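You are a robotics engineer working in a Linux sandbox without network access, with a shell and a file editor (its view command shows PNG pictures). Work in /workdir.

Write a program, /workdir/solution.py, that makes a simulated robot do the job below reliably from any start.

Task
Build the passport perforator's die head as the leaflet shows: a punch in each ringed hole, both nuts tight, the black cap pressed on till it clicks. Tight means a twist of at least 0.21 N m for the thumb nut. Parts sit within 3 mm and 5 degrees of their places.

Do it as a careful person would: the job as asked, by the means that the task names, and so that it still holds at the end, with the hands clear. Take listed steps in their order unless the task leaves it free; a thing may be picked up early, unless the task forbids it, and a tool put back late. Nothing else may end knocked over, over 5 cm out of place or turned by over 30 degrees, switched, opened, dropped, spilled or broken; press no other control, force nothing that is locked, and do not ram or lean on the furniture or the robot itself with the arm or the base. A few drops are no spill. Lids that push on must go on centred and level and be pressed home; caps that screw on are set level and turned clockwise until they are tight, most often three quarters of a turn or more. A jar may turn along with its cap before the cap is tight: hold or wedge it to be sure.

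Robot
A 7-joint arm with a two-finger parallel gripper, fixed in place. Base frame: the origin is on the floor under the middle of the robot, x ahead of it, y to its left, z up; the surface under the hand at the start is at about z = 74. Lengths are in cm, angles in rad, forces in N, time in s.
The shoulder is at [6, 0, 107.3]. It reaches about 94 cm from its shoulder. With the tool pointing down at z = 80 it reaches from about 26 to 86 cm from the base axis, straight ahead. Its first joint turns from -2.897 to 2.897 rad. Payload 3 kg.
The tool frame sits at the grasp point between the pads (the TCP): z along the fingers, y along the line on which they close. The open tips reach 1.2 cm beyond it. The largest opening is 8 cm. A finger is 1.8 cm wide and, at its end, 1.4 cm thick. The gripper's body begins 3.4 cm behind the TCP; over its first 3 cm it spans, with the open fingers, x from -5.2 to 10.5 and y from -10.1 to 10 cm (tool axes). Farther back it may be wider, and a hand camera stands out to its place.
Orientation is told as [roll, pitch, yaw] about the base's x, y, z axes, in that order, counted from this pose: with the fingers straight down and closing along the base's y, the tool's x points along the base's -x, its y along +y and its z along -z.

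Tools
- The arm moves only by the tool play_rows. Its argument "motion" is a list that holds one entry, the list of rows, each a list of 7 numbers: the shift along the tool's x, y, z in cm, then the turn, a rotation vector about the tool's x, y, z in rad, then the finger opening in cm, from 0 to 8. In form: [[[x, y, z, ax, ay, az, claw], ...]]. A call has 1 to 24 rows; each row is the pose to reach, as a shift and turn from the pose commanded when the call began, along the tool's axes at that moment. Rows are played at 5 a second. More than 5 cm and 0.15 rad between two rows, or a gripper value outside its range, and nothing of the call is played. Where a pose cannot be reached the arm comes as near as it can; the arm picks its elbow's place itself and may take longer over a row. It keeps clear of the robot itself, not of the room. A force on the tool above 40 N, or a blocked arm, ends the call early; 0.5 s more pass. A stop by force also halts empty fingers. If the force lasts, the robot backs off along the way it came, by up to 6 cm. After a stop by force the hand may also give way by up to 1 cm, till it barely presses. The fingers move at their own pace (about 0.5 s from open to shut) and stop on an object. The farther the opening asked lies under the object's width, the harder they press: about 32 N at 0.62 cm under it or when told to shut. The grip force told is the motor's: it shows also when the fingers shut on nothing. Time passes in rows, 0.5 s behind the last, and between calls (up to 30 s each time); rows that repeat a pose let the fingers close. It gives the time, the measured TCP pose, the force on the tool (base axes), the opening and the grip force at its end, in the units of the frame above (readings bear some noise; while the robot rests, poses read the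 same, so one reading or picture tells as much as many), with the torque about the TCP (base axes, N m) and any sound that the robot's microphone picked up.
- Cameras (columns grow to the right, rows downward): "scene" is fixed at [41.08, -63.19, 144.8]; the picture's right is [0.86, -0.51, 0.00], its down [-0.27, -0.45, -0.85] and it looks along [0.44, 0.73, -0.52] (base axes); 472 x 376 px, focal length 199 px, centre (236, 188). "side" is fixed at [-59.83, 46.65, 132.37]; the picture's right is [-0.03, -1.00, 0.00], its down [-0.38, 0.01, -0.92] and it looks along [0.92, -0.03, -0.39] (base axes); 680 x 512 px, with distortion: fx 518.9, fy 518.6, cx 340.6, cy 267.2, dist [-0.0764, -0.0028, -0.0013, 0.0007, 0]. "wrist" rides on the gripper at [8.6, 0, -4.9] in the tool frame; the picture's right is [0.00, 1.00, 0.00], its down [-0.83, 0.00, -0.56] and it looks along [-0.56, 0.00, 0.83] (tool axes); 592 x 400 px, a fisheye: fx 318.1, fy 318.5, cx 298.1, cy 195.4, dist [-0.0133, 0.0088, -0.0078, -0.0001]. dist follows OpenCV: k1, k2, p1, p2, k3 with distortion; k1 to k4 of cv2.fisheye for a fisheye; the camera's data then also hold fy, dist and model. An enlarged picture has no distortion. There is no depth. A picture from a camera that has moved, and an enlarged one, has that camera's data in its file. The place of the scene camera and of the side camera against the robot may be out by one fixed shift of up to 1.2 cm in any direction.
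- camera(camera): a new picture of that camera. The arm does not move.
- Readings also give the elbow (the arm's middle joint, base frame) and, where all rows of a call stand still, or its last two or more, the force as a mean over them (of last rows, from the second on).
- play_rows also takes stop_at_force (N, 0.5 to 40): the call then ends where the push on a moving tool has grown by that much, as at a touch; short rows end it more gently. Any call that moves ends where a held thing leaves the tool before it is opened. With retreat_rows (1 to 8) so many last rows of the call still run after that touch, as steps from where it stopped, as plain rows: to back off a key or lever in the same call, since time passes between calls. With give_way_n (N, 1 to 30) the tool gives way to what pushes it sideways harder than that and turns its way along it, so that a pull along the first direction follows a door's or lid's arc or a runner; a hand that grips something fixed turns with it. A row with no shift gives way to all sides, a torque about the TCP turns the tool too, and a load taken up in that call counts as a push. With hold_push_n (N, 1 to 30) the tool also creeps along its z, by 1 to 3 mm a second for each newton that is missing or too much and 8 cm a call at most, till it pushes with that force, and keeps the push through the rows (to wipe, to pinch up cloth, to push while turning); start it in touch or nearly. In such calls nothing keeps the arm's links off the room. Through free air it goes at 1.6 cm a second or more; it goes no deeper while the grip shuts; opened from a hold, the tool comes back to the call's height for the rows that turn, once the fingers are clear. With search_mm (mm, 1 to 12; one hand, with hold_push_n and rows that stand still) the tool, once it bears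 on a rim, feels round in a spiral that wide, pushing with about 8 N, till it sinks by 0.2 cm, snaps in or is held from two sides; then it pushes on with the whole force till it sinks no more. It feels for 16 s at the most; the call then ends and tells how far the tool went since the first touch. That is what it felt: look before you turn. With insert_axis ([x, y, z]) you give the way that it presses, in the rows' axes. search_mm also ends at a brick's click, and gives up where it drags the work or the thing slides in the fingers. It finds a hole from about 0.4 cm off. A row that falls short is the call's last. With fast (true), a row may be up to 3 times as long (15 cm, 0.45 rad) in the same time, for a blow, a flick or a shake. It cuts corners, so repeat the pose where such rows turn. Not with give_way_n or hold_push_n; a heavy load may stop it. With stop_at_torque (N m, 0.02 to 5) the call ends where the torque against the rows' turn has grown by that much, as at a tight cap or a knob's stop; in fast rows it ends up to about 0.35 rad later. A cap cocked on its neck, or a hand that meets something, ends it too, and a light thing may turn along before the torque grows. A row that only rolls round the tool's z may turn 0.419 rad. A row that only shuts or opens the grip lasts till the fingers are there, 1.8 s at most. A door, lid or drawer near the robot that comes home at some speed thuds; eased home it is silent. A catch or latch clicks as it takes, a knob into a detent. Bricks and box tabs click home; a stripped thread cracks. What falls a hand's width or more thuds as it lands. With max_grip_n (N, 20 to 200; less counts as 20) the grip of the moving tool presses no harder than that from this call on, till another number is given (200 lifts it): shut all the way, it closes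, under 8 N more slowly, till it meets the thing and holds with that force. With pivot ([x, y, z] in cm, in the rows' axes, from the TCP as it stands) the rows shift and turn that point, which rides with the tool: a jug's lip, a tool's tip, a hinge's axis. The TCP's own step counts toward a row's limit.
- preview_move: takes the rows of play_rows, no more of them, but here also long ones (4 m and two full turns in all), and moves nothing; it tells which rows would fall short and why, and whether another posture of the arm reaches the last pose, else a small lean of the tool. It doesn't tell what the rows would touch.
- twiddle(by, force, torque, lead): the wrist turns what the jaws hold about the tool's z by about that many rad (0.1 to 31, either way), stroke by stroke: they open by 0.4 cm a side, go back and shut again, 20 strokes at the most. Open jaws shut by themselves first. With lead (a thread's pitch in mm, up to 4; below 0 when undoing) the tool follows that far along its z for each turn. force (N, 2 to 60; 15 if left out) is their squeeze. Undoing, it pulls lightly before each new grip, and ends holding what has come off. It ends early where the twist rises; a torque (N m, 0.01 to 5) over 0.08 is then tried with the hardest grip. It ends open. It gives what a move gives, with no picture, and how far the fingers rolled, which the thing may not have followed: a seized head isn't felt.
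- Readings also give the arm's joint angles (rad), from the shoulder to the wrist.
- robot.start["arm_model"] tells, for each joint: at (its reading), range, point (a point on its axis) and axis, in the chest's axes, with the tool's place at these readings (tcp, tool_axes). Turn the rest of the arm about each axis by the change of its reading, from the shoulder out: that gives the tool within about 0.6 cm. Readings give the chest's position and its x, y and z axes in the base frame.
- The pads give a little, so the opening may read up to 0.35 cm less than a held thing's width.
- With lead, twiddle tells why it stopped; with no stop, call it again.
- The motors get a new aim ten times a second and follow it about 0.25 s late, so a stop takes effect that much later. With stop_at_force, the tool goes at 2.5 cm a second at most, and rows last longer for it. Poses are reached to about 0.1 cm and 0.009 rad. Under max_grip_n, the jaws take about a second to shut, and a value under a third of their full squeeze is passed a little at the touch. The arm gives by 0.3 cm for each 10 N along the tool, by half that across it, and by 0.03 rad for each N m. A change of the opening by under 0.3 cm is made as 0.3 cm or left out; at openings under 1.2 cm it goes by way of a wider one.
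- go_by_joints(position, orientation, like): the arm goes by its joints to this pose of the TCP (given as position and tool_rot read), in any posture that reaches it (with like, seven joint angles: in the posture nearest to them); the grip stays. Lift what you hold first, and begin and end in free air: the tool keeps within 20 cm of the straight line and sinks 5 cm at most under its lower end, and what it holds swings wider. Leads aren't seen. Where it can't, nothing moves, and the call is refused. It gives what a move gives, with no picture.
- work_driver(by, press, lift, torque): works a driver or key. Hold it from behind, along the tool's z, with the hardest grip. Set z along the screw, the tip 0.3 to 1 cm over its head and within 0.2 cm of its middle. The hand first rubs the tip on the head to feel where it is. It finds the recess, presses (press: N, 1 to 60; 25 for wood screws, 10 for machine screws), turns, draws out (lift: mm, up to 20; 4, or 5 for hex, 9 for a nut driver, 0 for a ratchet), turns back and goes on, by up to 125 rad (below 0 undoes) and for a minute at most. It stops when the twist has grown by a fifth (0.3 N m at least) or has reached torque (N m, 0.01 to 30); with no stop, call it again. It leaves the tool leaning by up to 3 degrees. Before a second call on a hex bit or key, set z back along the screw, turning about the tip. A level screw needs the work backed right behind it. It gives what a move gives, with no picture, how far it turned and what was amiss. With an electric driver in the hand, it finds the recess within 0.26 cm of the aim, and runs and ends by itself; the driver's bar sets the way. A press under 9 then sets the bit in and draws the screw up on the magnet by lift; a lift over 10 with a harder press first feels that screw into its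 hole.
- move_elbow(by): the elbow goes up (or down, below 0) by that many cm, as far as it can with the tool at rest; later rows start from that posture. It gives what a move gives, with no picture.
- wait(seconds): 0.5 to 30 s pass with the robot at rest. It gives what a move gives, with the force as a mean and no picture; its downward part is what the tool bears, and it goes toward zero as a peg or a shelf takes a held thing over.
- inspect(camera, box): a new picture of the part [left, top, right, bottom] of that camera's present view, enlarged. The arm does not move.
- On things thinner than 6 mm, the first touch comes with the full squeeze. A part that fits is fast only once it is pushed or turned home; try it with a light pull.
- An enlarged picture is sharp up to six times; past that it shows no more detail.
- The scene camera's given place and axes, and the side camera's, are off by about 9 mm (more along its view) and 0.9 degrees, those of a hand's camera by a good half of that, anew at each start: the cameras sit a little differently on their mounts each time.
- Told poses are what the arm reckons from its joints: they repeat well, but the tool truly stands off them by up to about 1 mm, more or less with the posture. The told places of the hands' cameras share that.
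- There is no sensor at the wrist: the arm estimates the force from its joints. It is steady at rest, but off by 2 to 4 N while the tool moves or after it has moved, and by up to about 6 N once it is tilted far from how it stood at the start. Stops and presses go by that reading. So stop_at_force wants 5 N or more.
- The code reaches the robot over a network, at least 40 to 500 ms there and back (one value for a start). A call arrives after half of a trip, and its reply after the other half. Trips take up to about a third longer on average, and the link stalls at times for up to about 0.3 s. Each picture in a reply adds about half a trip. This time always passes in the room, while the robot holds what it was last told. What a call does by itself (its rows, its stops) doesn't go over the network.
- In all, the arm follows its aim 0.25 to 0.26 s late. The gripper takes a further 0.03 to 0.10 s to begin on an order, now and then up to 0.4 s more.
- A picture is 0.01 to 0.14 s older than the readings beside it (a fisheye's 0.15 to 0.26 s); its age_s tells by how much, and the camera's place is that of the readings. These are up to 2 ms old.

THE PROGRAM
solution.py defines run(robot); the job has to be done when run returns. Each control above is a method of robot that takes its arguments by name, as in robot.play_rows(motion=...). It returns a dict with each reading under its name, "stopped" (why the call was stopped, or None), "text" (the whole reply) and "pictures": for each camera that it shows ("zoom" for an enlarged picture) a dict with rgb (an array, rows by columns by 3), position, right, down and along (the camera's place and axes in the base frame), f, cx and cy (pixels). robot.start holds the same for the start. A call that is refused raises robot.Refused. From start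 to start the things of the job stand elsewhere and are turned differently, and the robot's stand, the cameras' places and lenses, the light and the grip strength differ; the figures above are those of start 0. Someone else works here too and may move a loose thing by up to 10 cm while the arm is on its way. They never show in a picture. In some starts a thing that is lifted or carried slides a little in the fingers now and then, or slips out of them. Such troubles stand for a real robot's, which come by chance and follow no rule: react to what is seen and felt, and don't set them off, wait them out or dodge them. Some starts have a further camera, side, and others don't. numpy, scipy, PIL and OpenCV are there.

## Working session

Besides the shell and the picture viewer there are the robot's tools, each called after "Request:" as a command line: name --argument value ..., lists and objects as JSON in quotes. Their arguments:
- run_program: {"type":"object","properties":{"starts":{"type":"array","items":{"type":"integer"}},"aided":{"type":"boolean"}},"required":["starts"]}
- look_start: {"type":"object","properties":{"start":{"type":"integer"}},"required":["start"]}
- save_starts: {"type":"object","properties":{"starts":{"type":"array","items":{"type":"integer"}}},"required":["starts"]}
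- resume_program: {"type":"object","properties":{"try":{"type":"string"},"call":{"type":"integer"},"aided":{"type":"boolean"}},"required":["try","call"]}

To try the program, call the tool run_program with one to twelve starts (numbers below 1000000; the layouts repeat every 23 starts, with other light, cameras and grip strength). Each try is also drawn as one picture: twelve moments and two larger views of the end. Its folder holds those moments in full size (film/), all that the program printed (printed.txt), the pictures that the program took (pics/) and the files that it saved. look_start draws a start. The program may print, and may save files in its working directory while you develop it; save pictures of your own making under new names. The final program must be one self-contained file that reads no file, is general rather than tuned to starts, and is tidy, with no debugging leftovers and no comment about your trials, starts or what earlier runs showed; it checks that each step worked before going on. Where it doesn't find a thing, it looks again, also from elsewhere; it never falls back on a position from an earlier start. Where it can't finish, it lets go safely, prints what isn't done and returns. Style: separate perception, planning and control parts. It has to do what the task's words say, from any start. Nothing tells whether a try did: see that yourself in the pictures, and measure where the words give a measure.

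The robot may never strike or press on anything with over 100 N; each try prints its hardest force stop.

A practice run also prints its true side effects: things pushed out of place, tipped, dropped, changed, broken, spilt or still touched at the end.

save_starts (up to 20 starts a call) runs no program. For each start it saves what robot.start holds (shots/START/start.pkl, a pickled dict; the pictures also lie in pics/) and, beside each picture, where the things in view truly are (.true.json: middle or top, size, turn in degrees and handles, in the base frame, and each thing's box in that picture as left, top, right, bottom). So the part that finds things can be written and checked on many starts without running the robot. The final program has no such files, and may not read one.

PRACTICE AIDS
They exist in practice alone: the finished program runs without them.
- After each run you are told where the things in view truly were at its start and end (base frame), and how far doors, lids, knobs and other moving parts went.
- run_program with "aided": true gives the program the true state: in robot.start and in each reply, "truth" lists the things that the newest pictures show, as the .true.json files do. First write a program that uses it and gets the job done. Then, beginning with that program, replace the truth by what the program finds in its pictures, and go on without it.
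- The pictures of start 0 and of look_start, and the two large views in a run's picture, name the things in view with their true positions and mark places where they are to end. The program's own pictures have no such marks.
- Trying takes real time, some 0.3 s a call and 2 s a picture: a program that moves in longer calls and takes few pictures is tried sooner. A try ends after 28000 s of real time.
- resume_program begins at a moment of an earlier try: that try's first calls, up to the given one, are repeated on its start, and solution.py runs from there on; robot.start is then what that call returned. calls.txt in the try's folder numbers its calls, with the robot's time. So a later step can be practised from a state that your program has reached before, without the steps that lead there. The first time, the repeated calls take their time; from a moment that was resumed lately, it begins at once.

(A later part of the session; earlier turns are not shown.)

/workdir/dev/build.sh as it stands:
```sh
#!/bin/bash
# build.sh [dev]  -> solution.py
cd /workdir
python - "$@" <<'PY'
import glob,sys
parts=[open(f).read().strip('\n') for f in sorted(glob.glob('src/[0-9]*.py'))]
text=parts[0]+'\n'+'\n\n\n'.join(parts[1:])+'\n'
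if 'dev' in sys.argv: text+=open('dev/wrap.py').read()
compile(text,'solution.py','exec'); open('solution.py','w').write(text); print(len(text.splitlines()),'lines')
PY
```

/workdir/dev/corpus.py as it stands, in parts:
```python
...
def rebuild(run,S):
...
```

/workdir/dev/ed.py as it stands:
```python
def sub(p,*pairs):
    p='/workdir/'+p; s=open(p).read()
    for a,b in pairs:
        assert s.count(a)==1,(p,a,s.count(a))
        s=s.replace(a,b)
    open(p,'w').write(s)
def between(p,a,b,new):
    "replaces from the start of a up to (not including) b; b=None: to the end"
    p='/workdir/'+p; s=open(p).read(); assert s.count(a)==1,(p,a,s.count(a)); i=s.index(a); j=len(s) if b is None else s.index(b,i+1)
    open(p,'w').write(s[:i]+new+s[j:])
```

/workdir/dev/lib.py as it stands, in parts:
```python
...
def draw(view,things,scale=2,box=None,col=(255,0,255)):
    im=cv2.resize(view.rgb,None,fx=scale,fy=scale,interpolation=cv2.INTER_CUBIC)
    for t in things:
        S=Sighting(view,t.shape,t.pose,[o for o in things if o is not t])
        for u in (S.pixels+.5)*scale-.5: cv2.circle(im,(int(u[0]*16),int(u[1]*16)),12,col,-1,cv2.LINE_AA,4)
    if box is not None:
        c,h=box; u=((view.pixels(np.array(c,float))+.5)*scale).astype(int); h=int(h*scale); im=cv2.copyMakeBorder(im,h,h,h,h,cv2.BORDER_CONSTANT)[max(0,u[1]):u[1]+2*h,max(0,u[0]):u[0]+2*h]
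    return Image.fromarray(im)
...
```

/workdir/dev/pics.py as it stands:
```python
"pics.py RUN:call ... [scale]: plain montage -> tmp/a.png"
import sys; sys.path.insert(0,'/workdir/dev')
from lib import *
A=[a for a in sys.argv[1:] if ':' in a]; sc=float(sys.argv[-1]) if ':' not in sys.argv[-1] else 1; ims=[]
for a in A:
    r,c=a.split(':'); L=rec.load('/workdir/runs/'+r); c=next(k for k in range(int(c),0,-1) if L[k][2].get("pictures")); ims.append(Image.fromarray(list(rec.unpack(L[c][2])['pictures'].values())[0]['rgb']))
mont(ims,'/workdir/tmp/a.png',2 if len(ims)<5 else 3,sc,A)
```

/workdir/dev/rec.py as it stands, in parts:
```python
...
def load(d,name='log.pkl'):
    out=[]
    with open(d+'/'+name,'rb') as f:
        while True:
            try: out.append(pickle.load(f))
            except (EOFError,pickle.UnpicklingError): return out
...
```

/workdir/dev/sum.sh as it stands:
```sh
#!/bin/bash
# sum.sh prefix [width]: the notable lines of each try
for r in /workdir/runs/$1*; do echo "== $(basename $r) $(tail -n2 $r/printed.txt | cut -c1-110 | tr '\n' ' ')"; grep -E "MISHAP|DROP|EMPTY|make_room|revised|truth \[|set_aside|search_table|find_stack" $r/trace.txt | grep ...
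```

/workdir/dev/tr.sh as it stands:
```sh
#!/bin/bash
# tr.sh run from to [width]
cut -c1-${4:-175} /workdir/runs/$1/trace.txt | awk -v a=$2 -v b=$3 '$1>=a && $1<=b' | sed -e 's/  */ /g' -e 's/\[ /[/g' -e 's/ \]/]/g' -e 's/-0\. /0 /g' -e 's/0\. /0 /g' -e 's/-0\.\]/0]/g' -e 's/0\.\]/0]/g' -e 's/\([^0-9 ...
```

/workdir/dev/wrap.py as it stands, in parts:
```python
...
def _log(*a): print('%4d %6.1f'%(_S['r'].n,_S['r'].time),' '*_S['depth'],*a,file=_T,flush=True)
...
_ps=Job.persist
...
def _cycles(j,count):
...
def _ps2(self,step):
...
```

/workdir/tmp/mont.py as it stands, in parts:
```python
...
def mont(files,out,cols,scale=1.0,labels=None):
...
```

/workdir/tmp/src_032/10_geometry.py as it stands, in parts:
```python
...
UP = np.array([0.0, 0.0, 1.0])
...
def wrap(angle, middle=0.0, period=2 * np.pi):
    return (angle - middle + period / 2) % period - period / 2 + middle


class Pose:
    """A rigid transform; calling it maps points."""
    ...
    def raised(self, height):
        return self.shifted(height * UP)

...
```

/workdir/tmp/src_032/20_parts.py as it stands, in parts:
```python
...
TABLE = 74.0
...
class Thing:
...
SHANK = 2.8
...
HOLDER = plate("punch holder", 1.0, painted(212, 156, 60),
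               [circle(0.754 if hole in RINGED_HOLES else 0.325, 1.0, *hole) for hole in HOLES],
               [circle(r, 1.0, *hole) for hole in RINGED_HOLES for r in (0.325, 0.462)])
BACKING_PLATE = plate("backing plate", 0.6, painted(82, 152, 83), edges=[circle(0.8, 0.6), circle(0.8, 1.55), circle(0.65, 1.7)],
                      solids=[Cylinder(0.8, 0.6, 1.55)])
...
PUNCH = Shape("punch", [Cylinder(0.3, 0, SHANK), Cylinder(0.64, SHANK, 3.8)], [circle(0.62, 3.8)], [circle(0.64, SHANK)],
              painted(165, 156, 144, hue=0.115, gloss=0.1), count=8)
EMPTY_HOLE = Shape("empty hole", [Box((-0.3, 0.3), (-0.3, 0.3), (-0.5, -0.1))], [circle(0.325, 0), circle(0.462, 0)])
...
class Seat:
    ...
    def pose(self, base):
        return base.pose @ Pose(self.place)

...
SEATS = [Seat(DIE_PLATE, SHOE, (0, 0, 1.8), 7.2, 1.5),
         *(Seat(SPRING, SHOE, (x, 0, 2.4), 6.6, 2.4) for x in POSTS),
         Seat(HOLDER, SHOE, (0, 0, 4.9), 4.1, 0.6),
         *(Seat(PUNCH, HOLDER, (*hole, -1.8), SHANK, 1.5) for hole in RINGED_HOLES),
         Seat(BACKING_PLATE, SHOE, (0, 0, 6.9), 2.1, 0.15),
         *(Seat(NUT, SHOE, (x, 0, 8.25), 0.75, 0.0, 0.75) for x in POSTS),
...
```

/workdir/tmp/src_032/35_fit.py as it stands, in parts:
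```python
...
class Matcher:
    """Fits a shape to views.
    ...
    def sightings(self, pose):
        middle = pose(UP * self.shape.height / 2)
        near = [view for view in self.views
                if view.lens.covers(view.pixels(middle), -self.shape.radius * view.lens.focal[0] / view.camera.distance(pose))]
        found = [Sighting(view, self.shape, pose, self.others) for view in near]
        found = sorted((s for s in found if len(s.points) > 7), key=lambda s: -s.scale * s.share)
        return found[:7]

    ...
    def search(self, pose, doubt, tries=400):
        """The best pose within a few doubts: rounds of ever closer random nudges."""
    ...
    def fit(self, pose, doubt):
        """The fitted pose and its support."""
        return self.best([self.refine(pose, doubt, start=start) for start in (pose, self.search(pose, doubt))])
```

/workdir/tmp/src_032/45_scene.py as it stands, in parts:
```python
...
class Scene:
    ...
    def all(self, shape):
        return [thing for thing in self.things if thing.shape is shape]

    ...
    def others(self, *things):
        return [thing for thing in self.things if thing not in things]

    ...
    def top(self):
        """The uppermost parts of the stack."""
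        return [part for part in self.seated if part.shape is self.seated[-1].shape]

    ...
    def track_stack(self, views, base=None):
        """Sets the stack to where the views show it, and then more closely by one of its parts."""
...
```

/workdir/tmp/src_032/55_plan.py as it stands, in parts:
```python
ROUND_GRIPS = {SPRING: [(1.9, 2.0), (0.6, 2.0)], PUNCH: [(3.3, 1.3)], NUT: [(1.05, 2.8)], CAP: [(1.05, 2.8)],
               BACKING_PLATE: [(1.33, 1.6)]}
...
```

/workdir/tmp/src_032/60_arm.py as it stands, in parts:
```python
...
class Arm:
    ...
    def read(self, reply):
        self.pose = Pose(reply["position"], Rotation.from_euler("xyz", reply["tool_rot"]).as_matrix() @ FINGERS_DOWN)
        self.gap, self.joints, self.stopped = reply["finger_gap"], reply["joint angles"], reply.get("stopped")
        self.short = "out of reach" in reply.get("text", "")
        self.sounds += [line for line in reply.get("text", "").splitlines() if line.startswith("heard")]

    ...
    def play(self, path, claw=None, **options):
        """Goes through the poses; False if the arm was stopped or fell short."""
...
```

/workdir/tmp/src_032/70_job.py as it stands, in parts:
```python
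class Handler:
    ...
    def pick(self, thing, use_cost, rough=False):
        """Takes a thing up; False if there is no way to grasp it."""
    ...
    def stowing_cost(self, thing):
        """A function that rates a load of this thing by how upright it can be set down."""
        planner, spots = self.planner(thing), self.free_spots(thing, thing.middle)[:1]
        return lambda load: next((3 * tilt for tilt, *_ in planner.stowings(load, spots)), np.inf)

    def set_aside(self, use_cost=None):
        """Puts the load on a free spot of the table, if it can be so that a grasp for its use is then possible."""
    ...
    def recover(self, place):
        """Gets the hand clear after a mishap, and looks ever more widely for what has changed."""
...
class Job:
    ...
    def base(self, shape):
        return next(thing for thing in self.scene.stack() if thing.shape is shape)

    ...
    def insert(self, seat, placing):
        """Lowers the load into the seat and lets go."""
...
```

```bash
cd /workdir; python - <<'E'
import sys; sys.path.insert(0,'dev')
from ed import sub,between
between('dev/wrap.py','def _cycles(j,count):','def _ps2(',"""def _cycles(j,count):
    import re
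    A=j.arm; res={}; keep=ROUND_GRIPS[BACKING_PLATE]; rel=j.hand.release; seat=SEATS[12]; mode=[None]
    def release(rise):
        if mode[0] and A.load.thing.shape is BACKING_PLATE and A.aim.p[2]>TABLE+7:
            if mode[0]=='rest': A.play([A.aim.raised(z) for z in (-.08,-.16,-.16)])
            w=A.load.width; A.play([A.aim],w+1); s=A.stopped; res.setdefault(mode[0]+('' if (w>3)==(mode[0]=='flat') else '?'),[]).append(int(re.search(r'at (\\d+) N',s)[1]) if s else 0); _log('RELEASED',mode[0],s)
        rel(rise)
    j.hand.release=release
    for k in range(count):
        kind=('flat','shank','rest')[k%3]; mode[0]=None; ROUND_GRIPS[BACKING_PLATE]=keep; P=j.base(BACKING_PLATE)
        try:
            if j.hand.pick(P,j.hand.stowing_cost(P)): j.hand.set_aside()
        except Mishap as m: j.hand.recover(m.place)
        if kind=='flat': ROUND_GRIPS.pop(BACKING_PLATE)
        mode[0]=kind
        try: _ps(j,partial(j.fill,seat))
        except Mishap: break
    for k,v in res.items(): print(k,v)
""")
E
echo '{"cycles":15}' > dev/cfg.json; dev/build.sh dev; export OMP_NUM_THREADS=1 OPENBLAS_NUM_THREADS=1; cat > tmp/h1.py <<'E'
"hole check at a call: RUN n"
import sys; sys.path.insert(0,'/workdir/dev')
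from corpus import *
run,n=sys.argv[1],int(sys.argv[2]); d='/workdir/runs/'+run
F=[f for f in rec.load(d,'fits.pkl') if f['n']==n and f['shape']=='stack'][-1]; st=[s for s in rec.load(d,'states.pkl') if s['n']<=n][-1]
Ld=[f for f in rec.load(d,'fits.pkl') if f['n']==n and f['caller']=='track_load']; print(len(Ld),[f['caller'] for f in rec.load(d,'fits.pkl') if f['n']==n])
sc,V,T,m=rebuild(run,{**st,'views':F['views']})
held=min((x for x in T if x['name']=='die punch'),key=lambda x:np.linalg.norm(x['centre']-V[0].tool.p)); hp=Pose(np.array(held['centre'])-1.9*UP)
for v in V: v.carried=[Thing(PUNCH,hp)]
sc.track_stack(V,sc.all(HOLDER)[0])
for p in sc.top():
    a=Matcher(EMPTY_HOLE,V,sc.others(p)); b=Matcher(PUNCH,V,sc.others(p))
    print(p.pose.p,'%.2f %.2f'%(a.fit(p.pose.raised(SHANK),(.04,.04,0,0,0,0))[1],b.fit(p.pose,(.04,.04,.03,0,0,0))[1]),[(round(s.share,2),len(s.points)) for s in a.sightings(p.pose.raised(SHANK))],[(round(s.share,2),len(s.points)) for s in b.sightings(p.pose)])
mont([draw(v,sc.top(),1.5 if k==0 else 1) for k,v in enumerate(V)],'/workdir/tmp/a.png',2,1)
E
python tmp/h1.py 033_start36 230 | sed 's/np.float64//g'
```

```text
2404 lines
3 ['track_load', 'track_load', 'track_load', 'track_stack']
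[29.053 53.653 77.13 ] 0.00 0.00 [] []
[31.385 56.395 77.129] 0.00 0.45 [] [((0.17), 14)]
[31.819 53.664 77.129] 0.00 0.00 [] []
[32.253 50.932 77.13 ] 0.15 0.00 [((0.47), 16), ((0.47), 16)] []
[34.585 53.675 77.129] 0.00 0.00 [] []
[35.019 50.943 77.129] 0.18 0.56 [((1.0), 34), ((1.0), 34)] [((0.51), 39), ((0.51), 39)]
```

Request:
run_program --starts '[43,13,36,34,9]' --aided true

```text
start 43: the program ran to its end; ended at 1320 s after 730 calls; force stops 1, the hardest at 45 N; side effects: none; picture: runs/034_start43/film.png
truly, at the start (base frame, cm): die shoe middle [47.9, 44.0, 78.5], turned 143.0 degrees; die plate middle [23.9, 37.4, 74.3], turned -33.0 degrees; punch holder middle [33.2, 57.1, 75.9], turned -11.0 degrees; backing plate middle [44.7, 31.1, 74.8], turned 140.0 degrees; die punch middle [35.6, 20.4, 75.9], turned 54.0 degrees; die punch middle [48.4, 18.3, 75.9], turned 118.0 degrees; die punch middle [60.6, 6.9, 75.9], turned 75.0 degrees; die punch middle [62.4, 12.6, 75.9], turned -137.0 degrees; die punch middle [65.4, 33.8, 75.9], turned 174.0 degrees; die punch middle [64.4, 8.3, 75.9], turned -88.0 degrees; die punch middle [73.3, 9.7, 75.9], turned -131.0 degrees; urethane spring middle [39.3, 22.4, 75.2], turned -23.0 degrees; urethane spring middle [53.6, 6.2, 75.2], turned 103.0 degrees; thumb nut middle [53.5, 22.6, 74.7], turned -59.0 degrees; thumb nut middle [92.4, 14.4, 74.7], turned 136.0 degrees; strike cap middle [78.7, 7.9, 74.9], turned -109.0 degrees
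truly, at the end (base frame, cm): die shoe middle [47.9, 44.0, 78.5], turned 143.0 degrees; die plate middle [47.8, 44.0, 76.1], turned -37.0 degrees; punch holder middle [47.8, 44.0, 79.4], turned -37.0 degrees; backing plate middle [47.9, 44.0, 81.7], turned 143.0 degrees; die punch middle [43.4, 45.0, 79.0], turned 78.0 degrees; die punch middle [45.5, 47.9, 79.0], turned -64.0 degrees; die punch middle [46.1, 45.2, 79.0], turned 139.0 degrees; die punch middle [46.8, 42.5, 79.0], turned -22.0 degrees; die punch middle [48.9, 45.5, 79.0], turned -86.0 degrees; thumb nut middle [53.5, 22.6, 74.7], turned -59.0 degrees; thumb nut middle [92.4, 14.4, 74.7], turned 136.0 degrees; strike cap middle [78.7, 7.9, 74.9], turned -109.0 degrees; leaflet middle [63.4, 57.7, 87.3], turned -46.0 degrees; die plate rest middle [30.1, 54.1, 74.7], turned -45.0 degrees; punch block middle [70.7, 21.2, 75.2], turned -45.0 degrees
flat [0, 0, 0, 0]
shank [0, 0, 0, 0, 0]
rest [0, 0, 0, 0, 0]
Stopped: dev stop. Not done: seat a thumb nut (2x), run down a thumb nut (2x), tighten a thumb nut (2x), seat a cap (1x), press the cap home (1x).
calls 730 sim 1320 real 1430 cpu 204 drops 0 MB 219

start 13: the program ran to its end; ended at 1461 s after 723 calls; force stops 0; side effects: none; picture: runs/034_start13/film.png
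truly, at the start (base frame, cm): die shoe middle [33.4, 52.5, 78.5], turned 140.0 degrees; die plate middle [-0.6, 60.8, 75.3], turned 27.0 degrees; punch holder middle [13.7, 45.5, 74.5], turned 38.0 degrees; backing plate middle [11.9, 82.9, 76.2], turned 125.0 degrees; die punch middle [17.4, 40.4, 75.9], turned 142.0 degrees; die punch middle [24.6, 46.0, 75.9], turned 114.0 degrees; die punch middle [21.5, 35.0, 75.9], turned -69.0 degrees; die punch middle [66.2, 26.8, 75.9], turned 115.0 degrees; die punch middle [39.5, 41.2, 75.9], turned -65.0 degrees; die punch middle [58.4, 20.6, 75.9], turned -92.0 degrees; die punch middle [45.9, 17.1, 75.9], turned -160.0 degrees; die punch middle [41.0, 11.3, 75.9], turned 166.0 degrees; urethane spring middle [36.3, 38.4, 75.2], turned -157.0 degrees; urethane spring middle [62.8, 39.7, 75.2], turned -72.0 degrees; thumb nut middle [56.6, 16.3, 74.7], turned 61.0 degrees; thumb nut middle [53.4, 10.9, 74.7], turned -169.0 degrees
truly, at the end (base frame, cm): die shoe middle [33.4, 52.5, 78.5], turned 140.0 degrees; die plate middle [33.4, 52.5, 76.1], turned -40.0 degrees; punch holder middle [33.4, 52.5, 79.4], turned -40.0 degrees; backing plate middle [33.4, 52.5, 81.7], turned -40.0 degrees; die punch middle [35.0, 51.1, 79.0], turned 88.0 degrees; die punch middle [32.2, 51.1, 79.0], turned 148.0 degrees; die punch middle [35.4, 48.4, 79.0], turned 88.0 degrees; die punch middle [29.0, 53.8, 79.0], turned -104.0 degrees; die punch middle [31.8, 53.9, 79.0], turned -105.0 degrees; die punch middle [31.3, 56.6, 79.0], turned -46.0 degrees; die punch middle [34.5, 53.9, 79.0], turned -49.0 degrees; die punch middle [37.7, 51.2, 79.0], turned -172.0 degrees; urethane spring middle [28.1, 57.1, 77.6], turned -133.0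 degrees; urethane spring middle [38.7, 48.0, 77.6], turned -37.0 degrees; thumb nut middle [56.6, 16.3, 74.7], turned 61.0 degrees; thumb nut middle [53.4, 10.9, 74.7], turned -169.0 degrees
flat [0, 0, 0, 0, 0]
shank [0, 0, 0, 0, 0]
rest [0, 0, 0, 0, 0]
Stopped: dev stop. Not done: seat a thumb nut (2x), run down a thumb nut (2x), tighten a thumb nut (2x), seat a cap (1x), press the cap home (1x).
calls 723 sim 1460 real 1609 cpu 209 drops 0 MB 215

start 36: the program ran to its end; ended at 1544 s after 719 calls; force stops 0; side effects: none; picture: runs/034_start36/film.png
truly, at the start (base frame, cm): die shoe middle [33.4, 52.5, 78.5], turned 140.0 degrees; die plate middle [-0.6, 60.8, 75.3], turned 27.0 degrees; punch holder middle [13.7, 45.5, 74.5], turned 38.0 degrees; backing plate middle [11.9, 82.9, 76.2], turned 125.0 degrees; die punch middle [17.4, 40.4, 75.9], turned 142.0 degrees; die punch middle [24.6, 46.0, 75.9], turned 114.0 degrees; die punch middle [21.5, 35.0, 75.9], turned -69.0 degrees; die punch middle [66.2, 26.8, 75.9], turned 115.0 degrees; die punch middle [39.5, 41.2, 75.9], turned -65.0 degrees; die punch middle [58.4, 20.6, 75.9], turned -92.0 degrees; die punch middle [45.9, 17.2, 75.9], turned -160.0 degrees; die punch middle [41.0, 11.3, 75.9], turned 166.0 degrees; urethane spring middle [36.3, 38.4, 75.2], turned -157.0 degrees; urethane spring middle [62.8, 39.7, 75.2], turned -72.0 degrees; thumb nut middle [56.6, 16.4, 74.7], turned 61.0 degrees; thumb nut middle [53.4, 10.9, 74.7], turned -169.0 degrees
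truly, at the end (base frame, cm): die shoe middle [33.3, 52.5, 78.5], turned 140.0 degrees; die plate middle [33.4, 52.5, 76.1], turned -40.0 degrees; punch holder middle [33.4, 52.4, 79.4], turned -40.0 degrees; backing plate middle [33.4, 52.5, 81.7], turned 140.0 degrees; die punch middle [35.0, 51.1, 79.0], turned -174.0 degrees; die punch middle [32.2, 51.1, 79.0], turned 6.0 degrees; die punch middle [35.4, 48.3, 79.0], turned -85.0 degrees; die punch middle [29.0, 53.8, 79.0], turned -157.0 degrees; die punch middle [31.8, 53.8, 79.0], turned 79.0 degrees; die punch middle [31.3, 56.5, 79.0], turned 14.0 degrees; die punch middle [34.5, 53.8, 79.0], turned -71.0 degrees; die punch middle [37.7, 51.1, 79.0], turned -152.0 degrees; urethane spring middle [28.0, 57.0, 77.6], turned -135.0 degrees; urethane spring middle [38.7, 48.0, 77.6], turned -53.0 degrees; thumb nut middle [56.6, 16.4, 74.7], turned 61.0 degrees; thumb nut middle [53.4, 10.9, 74.7], turned -169.0 degrees
flat [0, 0, 0, 0, 0]
shank [0, 0, 0, 0, 0]
rest [0, 0, 0, 0, 0]
Stopped: dev stop. Not done: seat a thumb nut (2x), run down a thumb nut (2x), tighten a thumb nut (2x), seat a cap (1x), press the cap home (1x).
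calls 719 sim 1544 real 1689 cpu 208 drops 0 MB 204

start 34: the program ran to its end; ended at 1352 s after 691 calls; force stops 4, the hardest at 40 N; side effects: none; picture: runs/034_start34/film.png
truly, at the start (base frame, cm): die shoe middle [41.8, 54.9, 78.5], turned -29.0 degrees; die plate middle [20.2, 66.2, 75.7], turned -52.0 degrees; punch holder middle [32.7, 47.2, 74.5], turned 131.0 degrees; backing plate middle [32.0, 72.3, 75.9], turned -104.0 degrees; die punch middle [58.7, 59.6, 75.9], turned 70.0 degrees; die punch middle [49.6, 64.6, 75.9], turned 108.0 degrees; die punch middle [57.6, 39.1, 75.9], turned -14.0 degrees; die punch middle [68.1, 16.5, 75.9], turned 16.0 degrees; die punch middle [54.9, 50.4, 75.9], turned 137.0 degrees; die punch middle [49.2, 35.4, 75.9], turned -141.0 degrees; die punch middle [52.6, 24.7, 75.9], turned -44.0 degrees; die punch middle [55.0, 33.2, 75.9], turned 116.0 degrees; urethane spring middle [71.6, 23.9, 75.2], turned -14.0 degrees; urethane spring middle [77.8, 21.8, 75.2], turned -137.0 degrees; thumb nut middle [53.8, 45.0, 74.7], turned -174.0 degrees; thumb nut middle [46.9, 28.4, 74.7], turned -122.0 degrees
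truly, at the end (base frame, cm): die shoe middle [41.9, 54.8, 78.5], turned -29.0 degrees; die plate middle [41.9, 54.8, 76.1], turned -29.0 degrees; punch holder middle [41.9, 54.8, 79.4], turned 151.0 degrees; backing plate middle [48.2, 60.4, 74.8], turned 146.0 degrees; die punch middle [46.4, 54.3, 79.0], turned 21.0 degrees; die punch middle [44.6, 51.2, 79.0], turned 146.0 degrees; die punch middle [43.6, 53.7, 79.0], turned 51.0 degrees; die punch middle [42.7, 56.3, 79.0], turned 53.0 degrees; die punch middle [37.3, 55.2, 79.0], turned -161.0 degrees; die punch middle [40.0, 55.8, 79.0], turned -54.0 degrees; die punch middle [39.0, 58.4, 79.0], turned -3.0 degrees; die punch middle [40.9, 53.3, 79.0], turned 144.0 degrees; urethane spring middle [35.8, 58.2, 77.6], turned 35.0 degrees; urethane spring middle [47.9, 51.3, 77.6], turned -115.0 degrees; thumb nut middle [53.8, 45.0, 74.7], turned -174.0 degrees; thumb nut middle [46.9, 28.4, 74.7], turned -122.0 degrees
flat [0]
shank [0]
rest [0]
Stopped: dev stop. Not done: seat a thumb nut (2x), run down a thumb nut (2x), tighten a thumb nut (2x), seat a cap (1x), press the cap home (1x).
calls 691 sim 1352 real 1512 cpu 312 drops 0 MB 239

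start 9: the program ran to its end; ended at 1569 s after 711 calls; force stops 1, the hardest at 40 N; side effects: none; picture: runs/034_start9/film.png
truly, at the start (base frame, cm): die shoe middle [52.6, 59.0, 78.5], turned -45.0 degrees; die plate middle [29.7, 81.7, 75.3], turned 126.0 degrees; punch holder middle [41.4, 54.1, 74.5], turned 129.0 degrees; backing plate middle [19.9, 63.3, 74.8], turned 135.0 degrees; die punch middle [34.4, 45.3, 75.9], turned 167.0 degrees; die punch middle [44.9, 33.4, 75.9], turned -180.0 degrees; die punch middle [62.9, 49.8, 75.9], turned -179.0 degrees; die punch middle [48.1, 35.5, 75.9], turned -176.0 degrees; die punch middle [60.0, 18.7, 75.9], turned -117.0 degrees; die punch middle [77.7, 24.8, 75.9], turned 121.0 degrees; die punch middle [56.2, 24.8, 75.9], turned 125.0 degrees; die punch middle [52.7, 31.6, 75.9], turned 38.0 degrees; urethane spring middle [73.8, 49.0, 75.2], turned -163.0 degrees; urethane spring middle [56.6, 35.7, 75.2], turned 6.0 degrees; thumb nut middle [60.8, 42.6, 74.7], turned -155.0 degrees; thumb nut middle [82.5, 26.0, 74.7], turned 153.0 degrees
truly, at the end (base frame, cm): die shoe middle [52.6, 59.0, 78.5], turned -45.0 degrees; die plate middle [52.7, 59.0, 76.1], turned 135.0 degrees; punch holder middle [52.6, 59.0, 79.4], turned 135.0 degrees; backing plate middle [40.2, 46.8, 74.8], turned -126.0 degrees; die punch middle [51.0, 63.2, 79.0], turned 34.0 degrees; die punch middle [47.2, 59.6, 77.7], turned 163.0 degrees; die punch middle [54.3, 54.8, 79.0], turned 54.0 degrees; die punch middle [51.1, 60.5, 79.0], turned -108.0 degrees; die punch middle [54.0, 57.5, 79.0], turned 90.0 degrees; die punch middle [56.8, 57.3, 79.0], turned 148.0 degrees; die punch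 middle [51.4, 57.7, 79.0], turned -32.0 degrees; die punch middle [53.9, 60.3, 79.0], turned -147.0 degrees; urethane spring middle [57.6, 54.0, 77.6], turned -146.0 degrees; urethane spring middle [47.7, 63.9, 77.6], turned -174.0 degrees; thumb nut middle [60.8, 42.6, 74.7], turned -155.0 degrees; thumb nut middle [82.5, 26.0, 74.7], turned 153.0 degrees
Stopped: dev stop. Not done: seat a thumb nut (2x), run down a thumb nut (2x), tighten a thumb nut (2x), seat a cap (1x), press the cap home (1x).
calls 711 sim 1568 real 1786 cpu 458 drops 0 MB 240
```

```bash
cd /workdir; export OMP_NUM_THREADS=1 OPENBLAS_NUM_THREADS=1; echo '{}' > dev/cfg.json; cat > dev/stops.py <<'E'
"force stops of tries: prefix"
import sys,glob; sys.path.insert(0,'/workdir/dev')
import rec,numpy as np,re
for d in sorted(glob.glob('/workdir/runs/'+sys.argv[1]+'*')):
    L=rec.load(d); tr=open(d+'/trace.txt').read().splitlines()
    for i,(n,kw,r,t) in enumerate(L):
        if 'passed its limit' in (r.get('stopped') or ''):
            ctx=[re.sub(' +',' ',l)[:70] for l in tr if ' > ' in l and int(l.split()[0])<i][-2:]
            print(d[14:],i,re.search(r'at \d+ N',r['stopped'])[0],'rows',len(kw['motion'][0]) if 'motion' in kw else n,'gap',L[i-1][2].get('finger_gap'),r['finger_gap'],ctx)
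E
python dev/stops.py 034; for s in 43 34 9; do dev/sum.sh 034_start$s 170 60 | grep -v "set_aside" | head -22; done
```

```text
034_start34 580 at 40 N rows 11 gap 0.0 0.0 [' 576 1073.9 > drag_free backing plate@[35.54 45.2 74. ]', ' 579 1085.3 > wipe [-1.09 -1.67 0. ] 14']
034_start34 581 at 40 N rows 4 gap 0.0 0.0 [' 576 1073.9 > drag_free backing plate@[35.54 45.2 74. ]', ' 579 1085.3 > wipe [-1.09 -1.67 0. ] 14']
034_start34 587 at 40 N rows 11 gap 0.0 0.0 [' 583 1089.7 > drag_free backing plate@[35.54 45.2 74. ]', ' 586 1100.9 > wipe [-1.09 -1.67 0. ] 14']
034_start34 601 at 40 N rows 12 gap 0.0 0.0 [' 596 1119.4 > drag_free backing plate@[35.61 45.32 73.97]', ' 600 1138.8 > wipe [-1.09 -1.68 0. ] 14']
034_start43 285 at 45 N rows 18 gap 0.0 0.0 [' 276 503.8 > take backing plate@[47.82 44.01 80.89] w1.6 [47.84 44.02 ', ' 280 511.9 > set_aside']
034_start9 334 at 40 N rows 1 gap 1.57 1.95 [' 331 744.8 > wiggle 0.35', ' 333 751.8 > release 4.00']
== 034_start43 Stopped: dev stop. Not done: seat a thumb nut (2x), run down a thumb nut (2x), tighten a thumb nut (2x), seat  calls 730 sim 1320 real 1430 cpu 204 drops 0 MB 219 
66 MISHAP the spring slipped out of the fingers
76 new spring@[53.61 6.32 74.] err [0.01 0.02 0.05]
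285 MISHAP the backing plate slipped out of the fingers
295 new backing plate@[37.68 33.33 73.93] err [-0.02 0.04 -0.1]
319 MISHAP the backing plate slipped out of the fingers
329 new backing plate@[38.32 33.9 73.98] err [0.03 0.01 -0.04]
380 MISHAP the backing plate slipped out of the fingers
390 > find_stack 4v [17.79 14.03] [77.79 74.03]
390 new backing plate@[47.86 44.07 80.91] err [-0.03 0.07 -0.02]
409 MISHAP the backing plate slipped out of the fingers
419 new backing plate@[40.38 36.04 73.92] err [-0.01 0.04 -0.11]
588 MISHAP the backing plate slipped out of the fingers
598 new backing plate@[36.47 31.64 73.96] err [-0.03 0.05 -0.07]
== 034_start34 Stopped: dev stop. Not done: seat a thumb nut (2x), run down a thumb nut (2x), tighten a thumb nut (2x), seat  calls 691 sim 1352 real 1512 cpu 312 drops 0 MB 239 
152 MISHAP the punch slipped out of the fingers
162 new | missing ['punch']
162 truth [([57.4, 43.4, 74.5], 82)]
172 new | missing ['punch']
172 truth [([57.4, 43.4, 74.5], 82)]
172 > search_table
210 new | missing ['punch']
210 truth [([57.4, 43.4, 74.5], 82)]
291 MISHAP no loose punch is in sight
302 new | missing ['punch']
302 truth [([57.4, 43.4, 74.5], 82)]
302 > search_table
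340 new | missing ['punch']
340 truth [([57.4, 43.4, 74.5], 82)]
340 MISHAP no loose punch is in sight
351 new | missing ['punch']
351 truth [([57.4, 43.4, 74.5], 82)]
351 > search_table
389 new punch@[56.78 45.2 74.3]T1.45 err [-0.03 0.01 0.03]
459 new
473 new
== 034_start9 Stopped: dev stop. Not done: seat a thumb nut (2x), run down a thumb nut (2x), tighten a thumb nut (2x), seat  calls 711 sim 1568 real 1786 cpu 458 drops 0 MB 240 
97 MISHAP the spring slipped out of the fingers
108 new spring@[54.89 39.81 75.]T1.57 err [0.06 -0.07 0.1]
285 MISHAP the punch slipped out of the fingers
295 new punch@[48.5 55.67 71.2] err [0.1 -0.13 -2.8]
356 EMPTY SEAT
361 MISHAP a part has left its seat
370 new | missing ['punch']
370 truth [([47.2, 59.6, 77.7], 180)]
378 new | missing ['punch']
378 truth [([47.2, 59.6, 77.7], 180)]
378 > search_table
416 new | missing ['punch']
416 truth [([47.2, 59.6, 77.7], 180)]
416 MISHAP no loose punch is in sight
426 new | missing ['punch']
426 truth [([47.2, 59.6, 77.7], 180)]
426 > search_table
464 new | missing ['punch']
464 truth [([47.2, 59.6, 77.7], 180)]
464 MISHAP no loose punch is in sight
474 new | missing ['punch']
```

```bash
cd /workdir; export OMP_NUM_THREADS=1 OPENBLAS_NUM_THREADS=1; dev/tr.sh 034_start9 278 357 150 | grep -v "swung\| stack die\| chk \|went\| fit \(spring\|cap\|plate\|thumb\|punch block\)" | head -75; grep -n "truth" runs/034_start9/trace.txt | tail -2 | cut -c1-140
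```

```text
 278 625.6 fit stack .77 d [-.02 .01 0] [0 0 0] err [.23 -.15 0]
 278 625.6 fit punch .52 d [.01 0 0] [0 0 0] err [.17 -.1 0]
 278 625.6 > fill punch[4.2 1.8 -1.8]
 278 625.6 > pick punch@[44.96 33.32 74.] .
 280 630.7 fit punch .77 d [0 -.01 0] [0 0 0] err [.06 -.09 0]
 280 630.7 > take punch@[44.96 33.31 74.] w1.3 [44.96 33.31 77.7]/[2.09 0 0]
 282 637.1 feel e [.03 -.04 .02] 
 283 638.2 fingers .0 1.2
 284 639.7 > sight punch[4.2 1.8 -1.8]
 285 642.4 MISHAP the punch slipped out of the fingers
 285 642.4 > recover None
 286 643.6 fingers 1.0 1.0
 287 644.5 > look_round [48.79 56.38 85.17]
 295 662.8 fit stack .63 d [.03 .04 -.06] [0 0 0] err [.25 -.12 -.06]
 295 662.8 revised: gone | new punch@[48.5 55.67 71.2] err [.1 -.13 -2.8] | missing []
 295 662.8 > fill punch[4.2 1.8 -1.8]
 295 662.8 > pick punch@[48.5 55.67 71.2] .
 298 683.1 fit punch .28 d [0 0 0] [0 0 0] err [.1 -.12 -2.8]
 298 683.1 > take punch@[48.5 55.68 71.2] w1.3 [48.31 55.49 75.51]/[-2.36 .26 0]
 300 689.0 feel e [.01 -.02 .02] 
 301 690.1 fingers .0 1.18
 302 691.7 > sight punch[4.2 1.8 -1.8]
 305 694.0 load punch .29 d [-.14 -.12 0] [-.03 .04 0] err [.09 -.08 -2.76]
 305 694.0 load punch .29 d [-.12 -.14 .01] [-.03 .04 0] err [.1 -.08 -2.76]
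 305 694.0 load punch .30 d [-.13 -.12 .06] [-.03 .05 -.01] err [.12 -.07 -2.7]
 305 694.0 fit stack .69 d [.03 0 .05] [0 0 0] err [.28 -.11 .05]
 305 694.0 stack punch holder [52.88 58.88 78.95] 2.348 err [.18 -.02 .05]
 305 694.0 = drop .30 [48.65 60.61 77.15]/[0 0 -.1] grip [-1.03 0 4.21]/[-2.36 .22 .22]
 305 694.0 > insert punch[4.2 1.8 -1.8] drop .30 [48.65 60.61 77.15]/[0 0 -.1]
 309 700.1 lined [-.02 .02 .13] [-.06 .01 .02]
 310 703.7 feel e [.01 .01 -.03] 
 310 703.7 > release 4.00
 311 704.8 fingers 2.3 2.27
 312 706.1 > confirm punch[4.2 1.8 -1.8] punch@[48.65 60.6 77.42]
 313 706.1 fit stack .66 d [0 -.01 .05] [0 0 0] err [.28 -.13 .05]
 313 706.1 fit punch .43 d [.01 0 -.07] [0 0 0] err [-2.53 .11 -.02]
 313 706.1 > fill backing plate[0 0 6.9]
 313 706.1 > pick backing plate@[20.04 63.27 73.98] .
 315 710.6 fit backing plate .86 d [-.04 .01 -.03] [.01 -.02 0] err [.09 -.03 -.07]
 315 710.6 > take backing plate@[20 63.27 73.95] w1.6 [19.99 63.27 76.08]/[-2.03 0 .01]
 317 716.4 feel e [.02 .01 -.05] 
 318 717.5 fingers .0 1.57
 319 719.1 > sight backing plate[0 0 6.9]
 321 722.7 load backing plate .73 d [.01 .02 .01] [0 0 0] err [.12 -.08 -.09]
 321 722.7 load backing plate .73 d [0 .03 .01] [0 0 0] err [.12 -.08 -.09]
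 321 722.7 load backing plate .73 d [.01 .02 .01] [0 0 0] err [.12 -.08 -.09]
 321 722.7 fit stack .69 d [-.01 .02 -.02] [0 0 0] err [.27 -.11 -.02]
 321 722.7 = drop .00 [52.79 58.9 80.86]/[0 0 2.35] grip [-.04 0 2.11]/[1.9 0 0]
 321 722.7 > insert backing plate[0 0 6.9] drop .00 [52.79 58.9 80.86]/[0 0 2.35]
 326 729.8 lined [-.03 .01 .01] [-.01 .03 0]
 327 732.0 feel e [-.03 .15 1.28] stopped in row 8: the force on the tool changed by
 327 732.0 > wiggle .18
 329 738.3 feel e [-.02 -.03 1.3] stopped in row 3: the force on the tool changed by
 329 738.3 > wiggle .18
 331 744.8 feel e [.05 .03 1.28] stopped in row 4: the force on the tool changed by
 331 744.8 > wiggle .35
 333 751.8 feel e [.09 -.12 .1] 
 333 751.8 > release 4.00
 334 752.8 fingers 2.6 1.95
 335 754.1 > confirm backing plate[0 0 6.9] backing plate@[52.86 58.82 81.01]
 336 754.1 fit stack .65 d [-.03 -.04 -.06] [0 0 0] err [.18 -.12 -.06]
 336 754.1 fit backing plate .75 d [.01 .01 0] [0 -.01 0] err [.18 -.11 -.08]
 336 754.1 > pick backing plate@[52.78 58.88 80.84] .
 338 757.1 fit backing plate .74 d [.01 .02 -.02] [0 -.01 0] err [.18 -.1 -.11]
 338 757.1 > take backing plate@[52.78 58.9 80.82] w1.6 [52.76 58.9 82.95]/[-2.09 .01 .01]
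 340 762.8 feel e [.01 .01 -.07] 
 341 763.9 fingers .0 1.57
 342 765.5 > set_aside
 343 765.5 load backing plate .70 d [.01 .01 .06] [0 0 0] err [.22 -.13 -.19]
 343 765.5 load backing plate .70 d [.01 .01 .06] [0 0 0] err [.22 -.13 -.19]
 343 765.5 load backing plate .70 d [.01 .01 .06] [0 0 0] err [.22 -.13 -.19]
 346 778.9 feel e [-.06 .05 .01] 
 346 778.9 > release 6.00
 347 780.0 fingers 2.6 2.58
 348 781.5 > fill backing plate[0 0 6.9]
784: 671 1486.4       truth [([47.2, 59.6, 77.7], 180)]
814: 709 1542.3       truth [([47.2, 59.6, 77.7], 180)]
```

```bash
cd /workdir; export OMP_NUM_THREADS=1 OPENBLAS_NUM_THREADS=1; grep "MISHAP\|RELEASED\|drag_free\|revised" runs/034_start34/trace.txt | sed 's/  */ /g' | cut -c1-150 | sed -n '14,45p'; python dev/pics.py 034_start9:285 034_start9:295 034_start9:356 034_start34:162 034_start34:160 034_start34:576 0.85
```

```text
 473 889.6 revised: gone | new | missing []
 486 918.8 RELEASED flat None
 515 965.0 RELEASED shank None
 537 999.0 MISHAP the backing plate slipped out of the fingers
 547 1017.5 revised: gone | new backing plate@[35.61 45.19 73.98] err [ 0.02 0. -0.05] | missing []
 562 1051.3 RELEASED rest None
 576 1073.9 > drag_free backing plate@[35.54 45.2 74. ]
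 581 1087.3 MISHAP the arm was stopped (stopped in row 1: the force on the tool passed its limit at 40 N (the readings are from after the stop); the c
 583 1089.7 > drag_free backing plate@[35.54 45.2 74. ]
 596 1119.4 revised: gone | new | missing []
 596 1119.4 > drag_free backing plate@[35.61 45.32 73.97]
 610 1158.2 revised: gone | new | missing []
 610 1158.2 > drag_free backing plate@[35.55 45.36 73.98]
 624 1198.1 revised: gone backing plate@[35.55 45.36 73.98] | new backing plate@[34.68 44.03 73.98] err [-0.01 0.04 -0.05] | missing []
 633 1226.9 MISHAP the backing plate doesn't show in the fingers
 636 1229.8 MISHAP the backing plate doesn't show in the fingers
 639 1234.7 MISHAP the backing plate slipped out of the fingers
 650 1253.1 revised: gone | new backing plate@[58.31 20.15 73.93] err [ 0. 0.05 -0.09] | missing []
 657 1274.8 MISHAP the backing plate slipped out of the fingers
 669 1296.0 revised: gone | new backing plate@[48.16 60.43 73.95] err [-0.03 0.04 -0.08] | missing []
 669 1296.0 > drag_free backing plate@[48.16 60.43 73.95]
 669 1296.0 MISHAP the backing plate can't be grasped
 679 1323.0 revised: gone | new | missing []
 679 1323.0 > drag_free backing plate@[48.18 60.41 73.94]
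 679 1323.0 MISHAP the backing plate can't be grasped
 689 1344.6 revised: gone | new | missing []
 689 1344.6 > drag_free backing plate@[48.18 60.42 73.96]
 689 1344.6 MISHAP the backing plate can't be grasped
```

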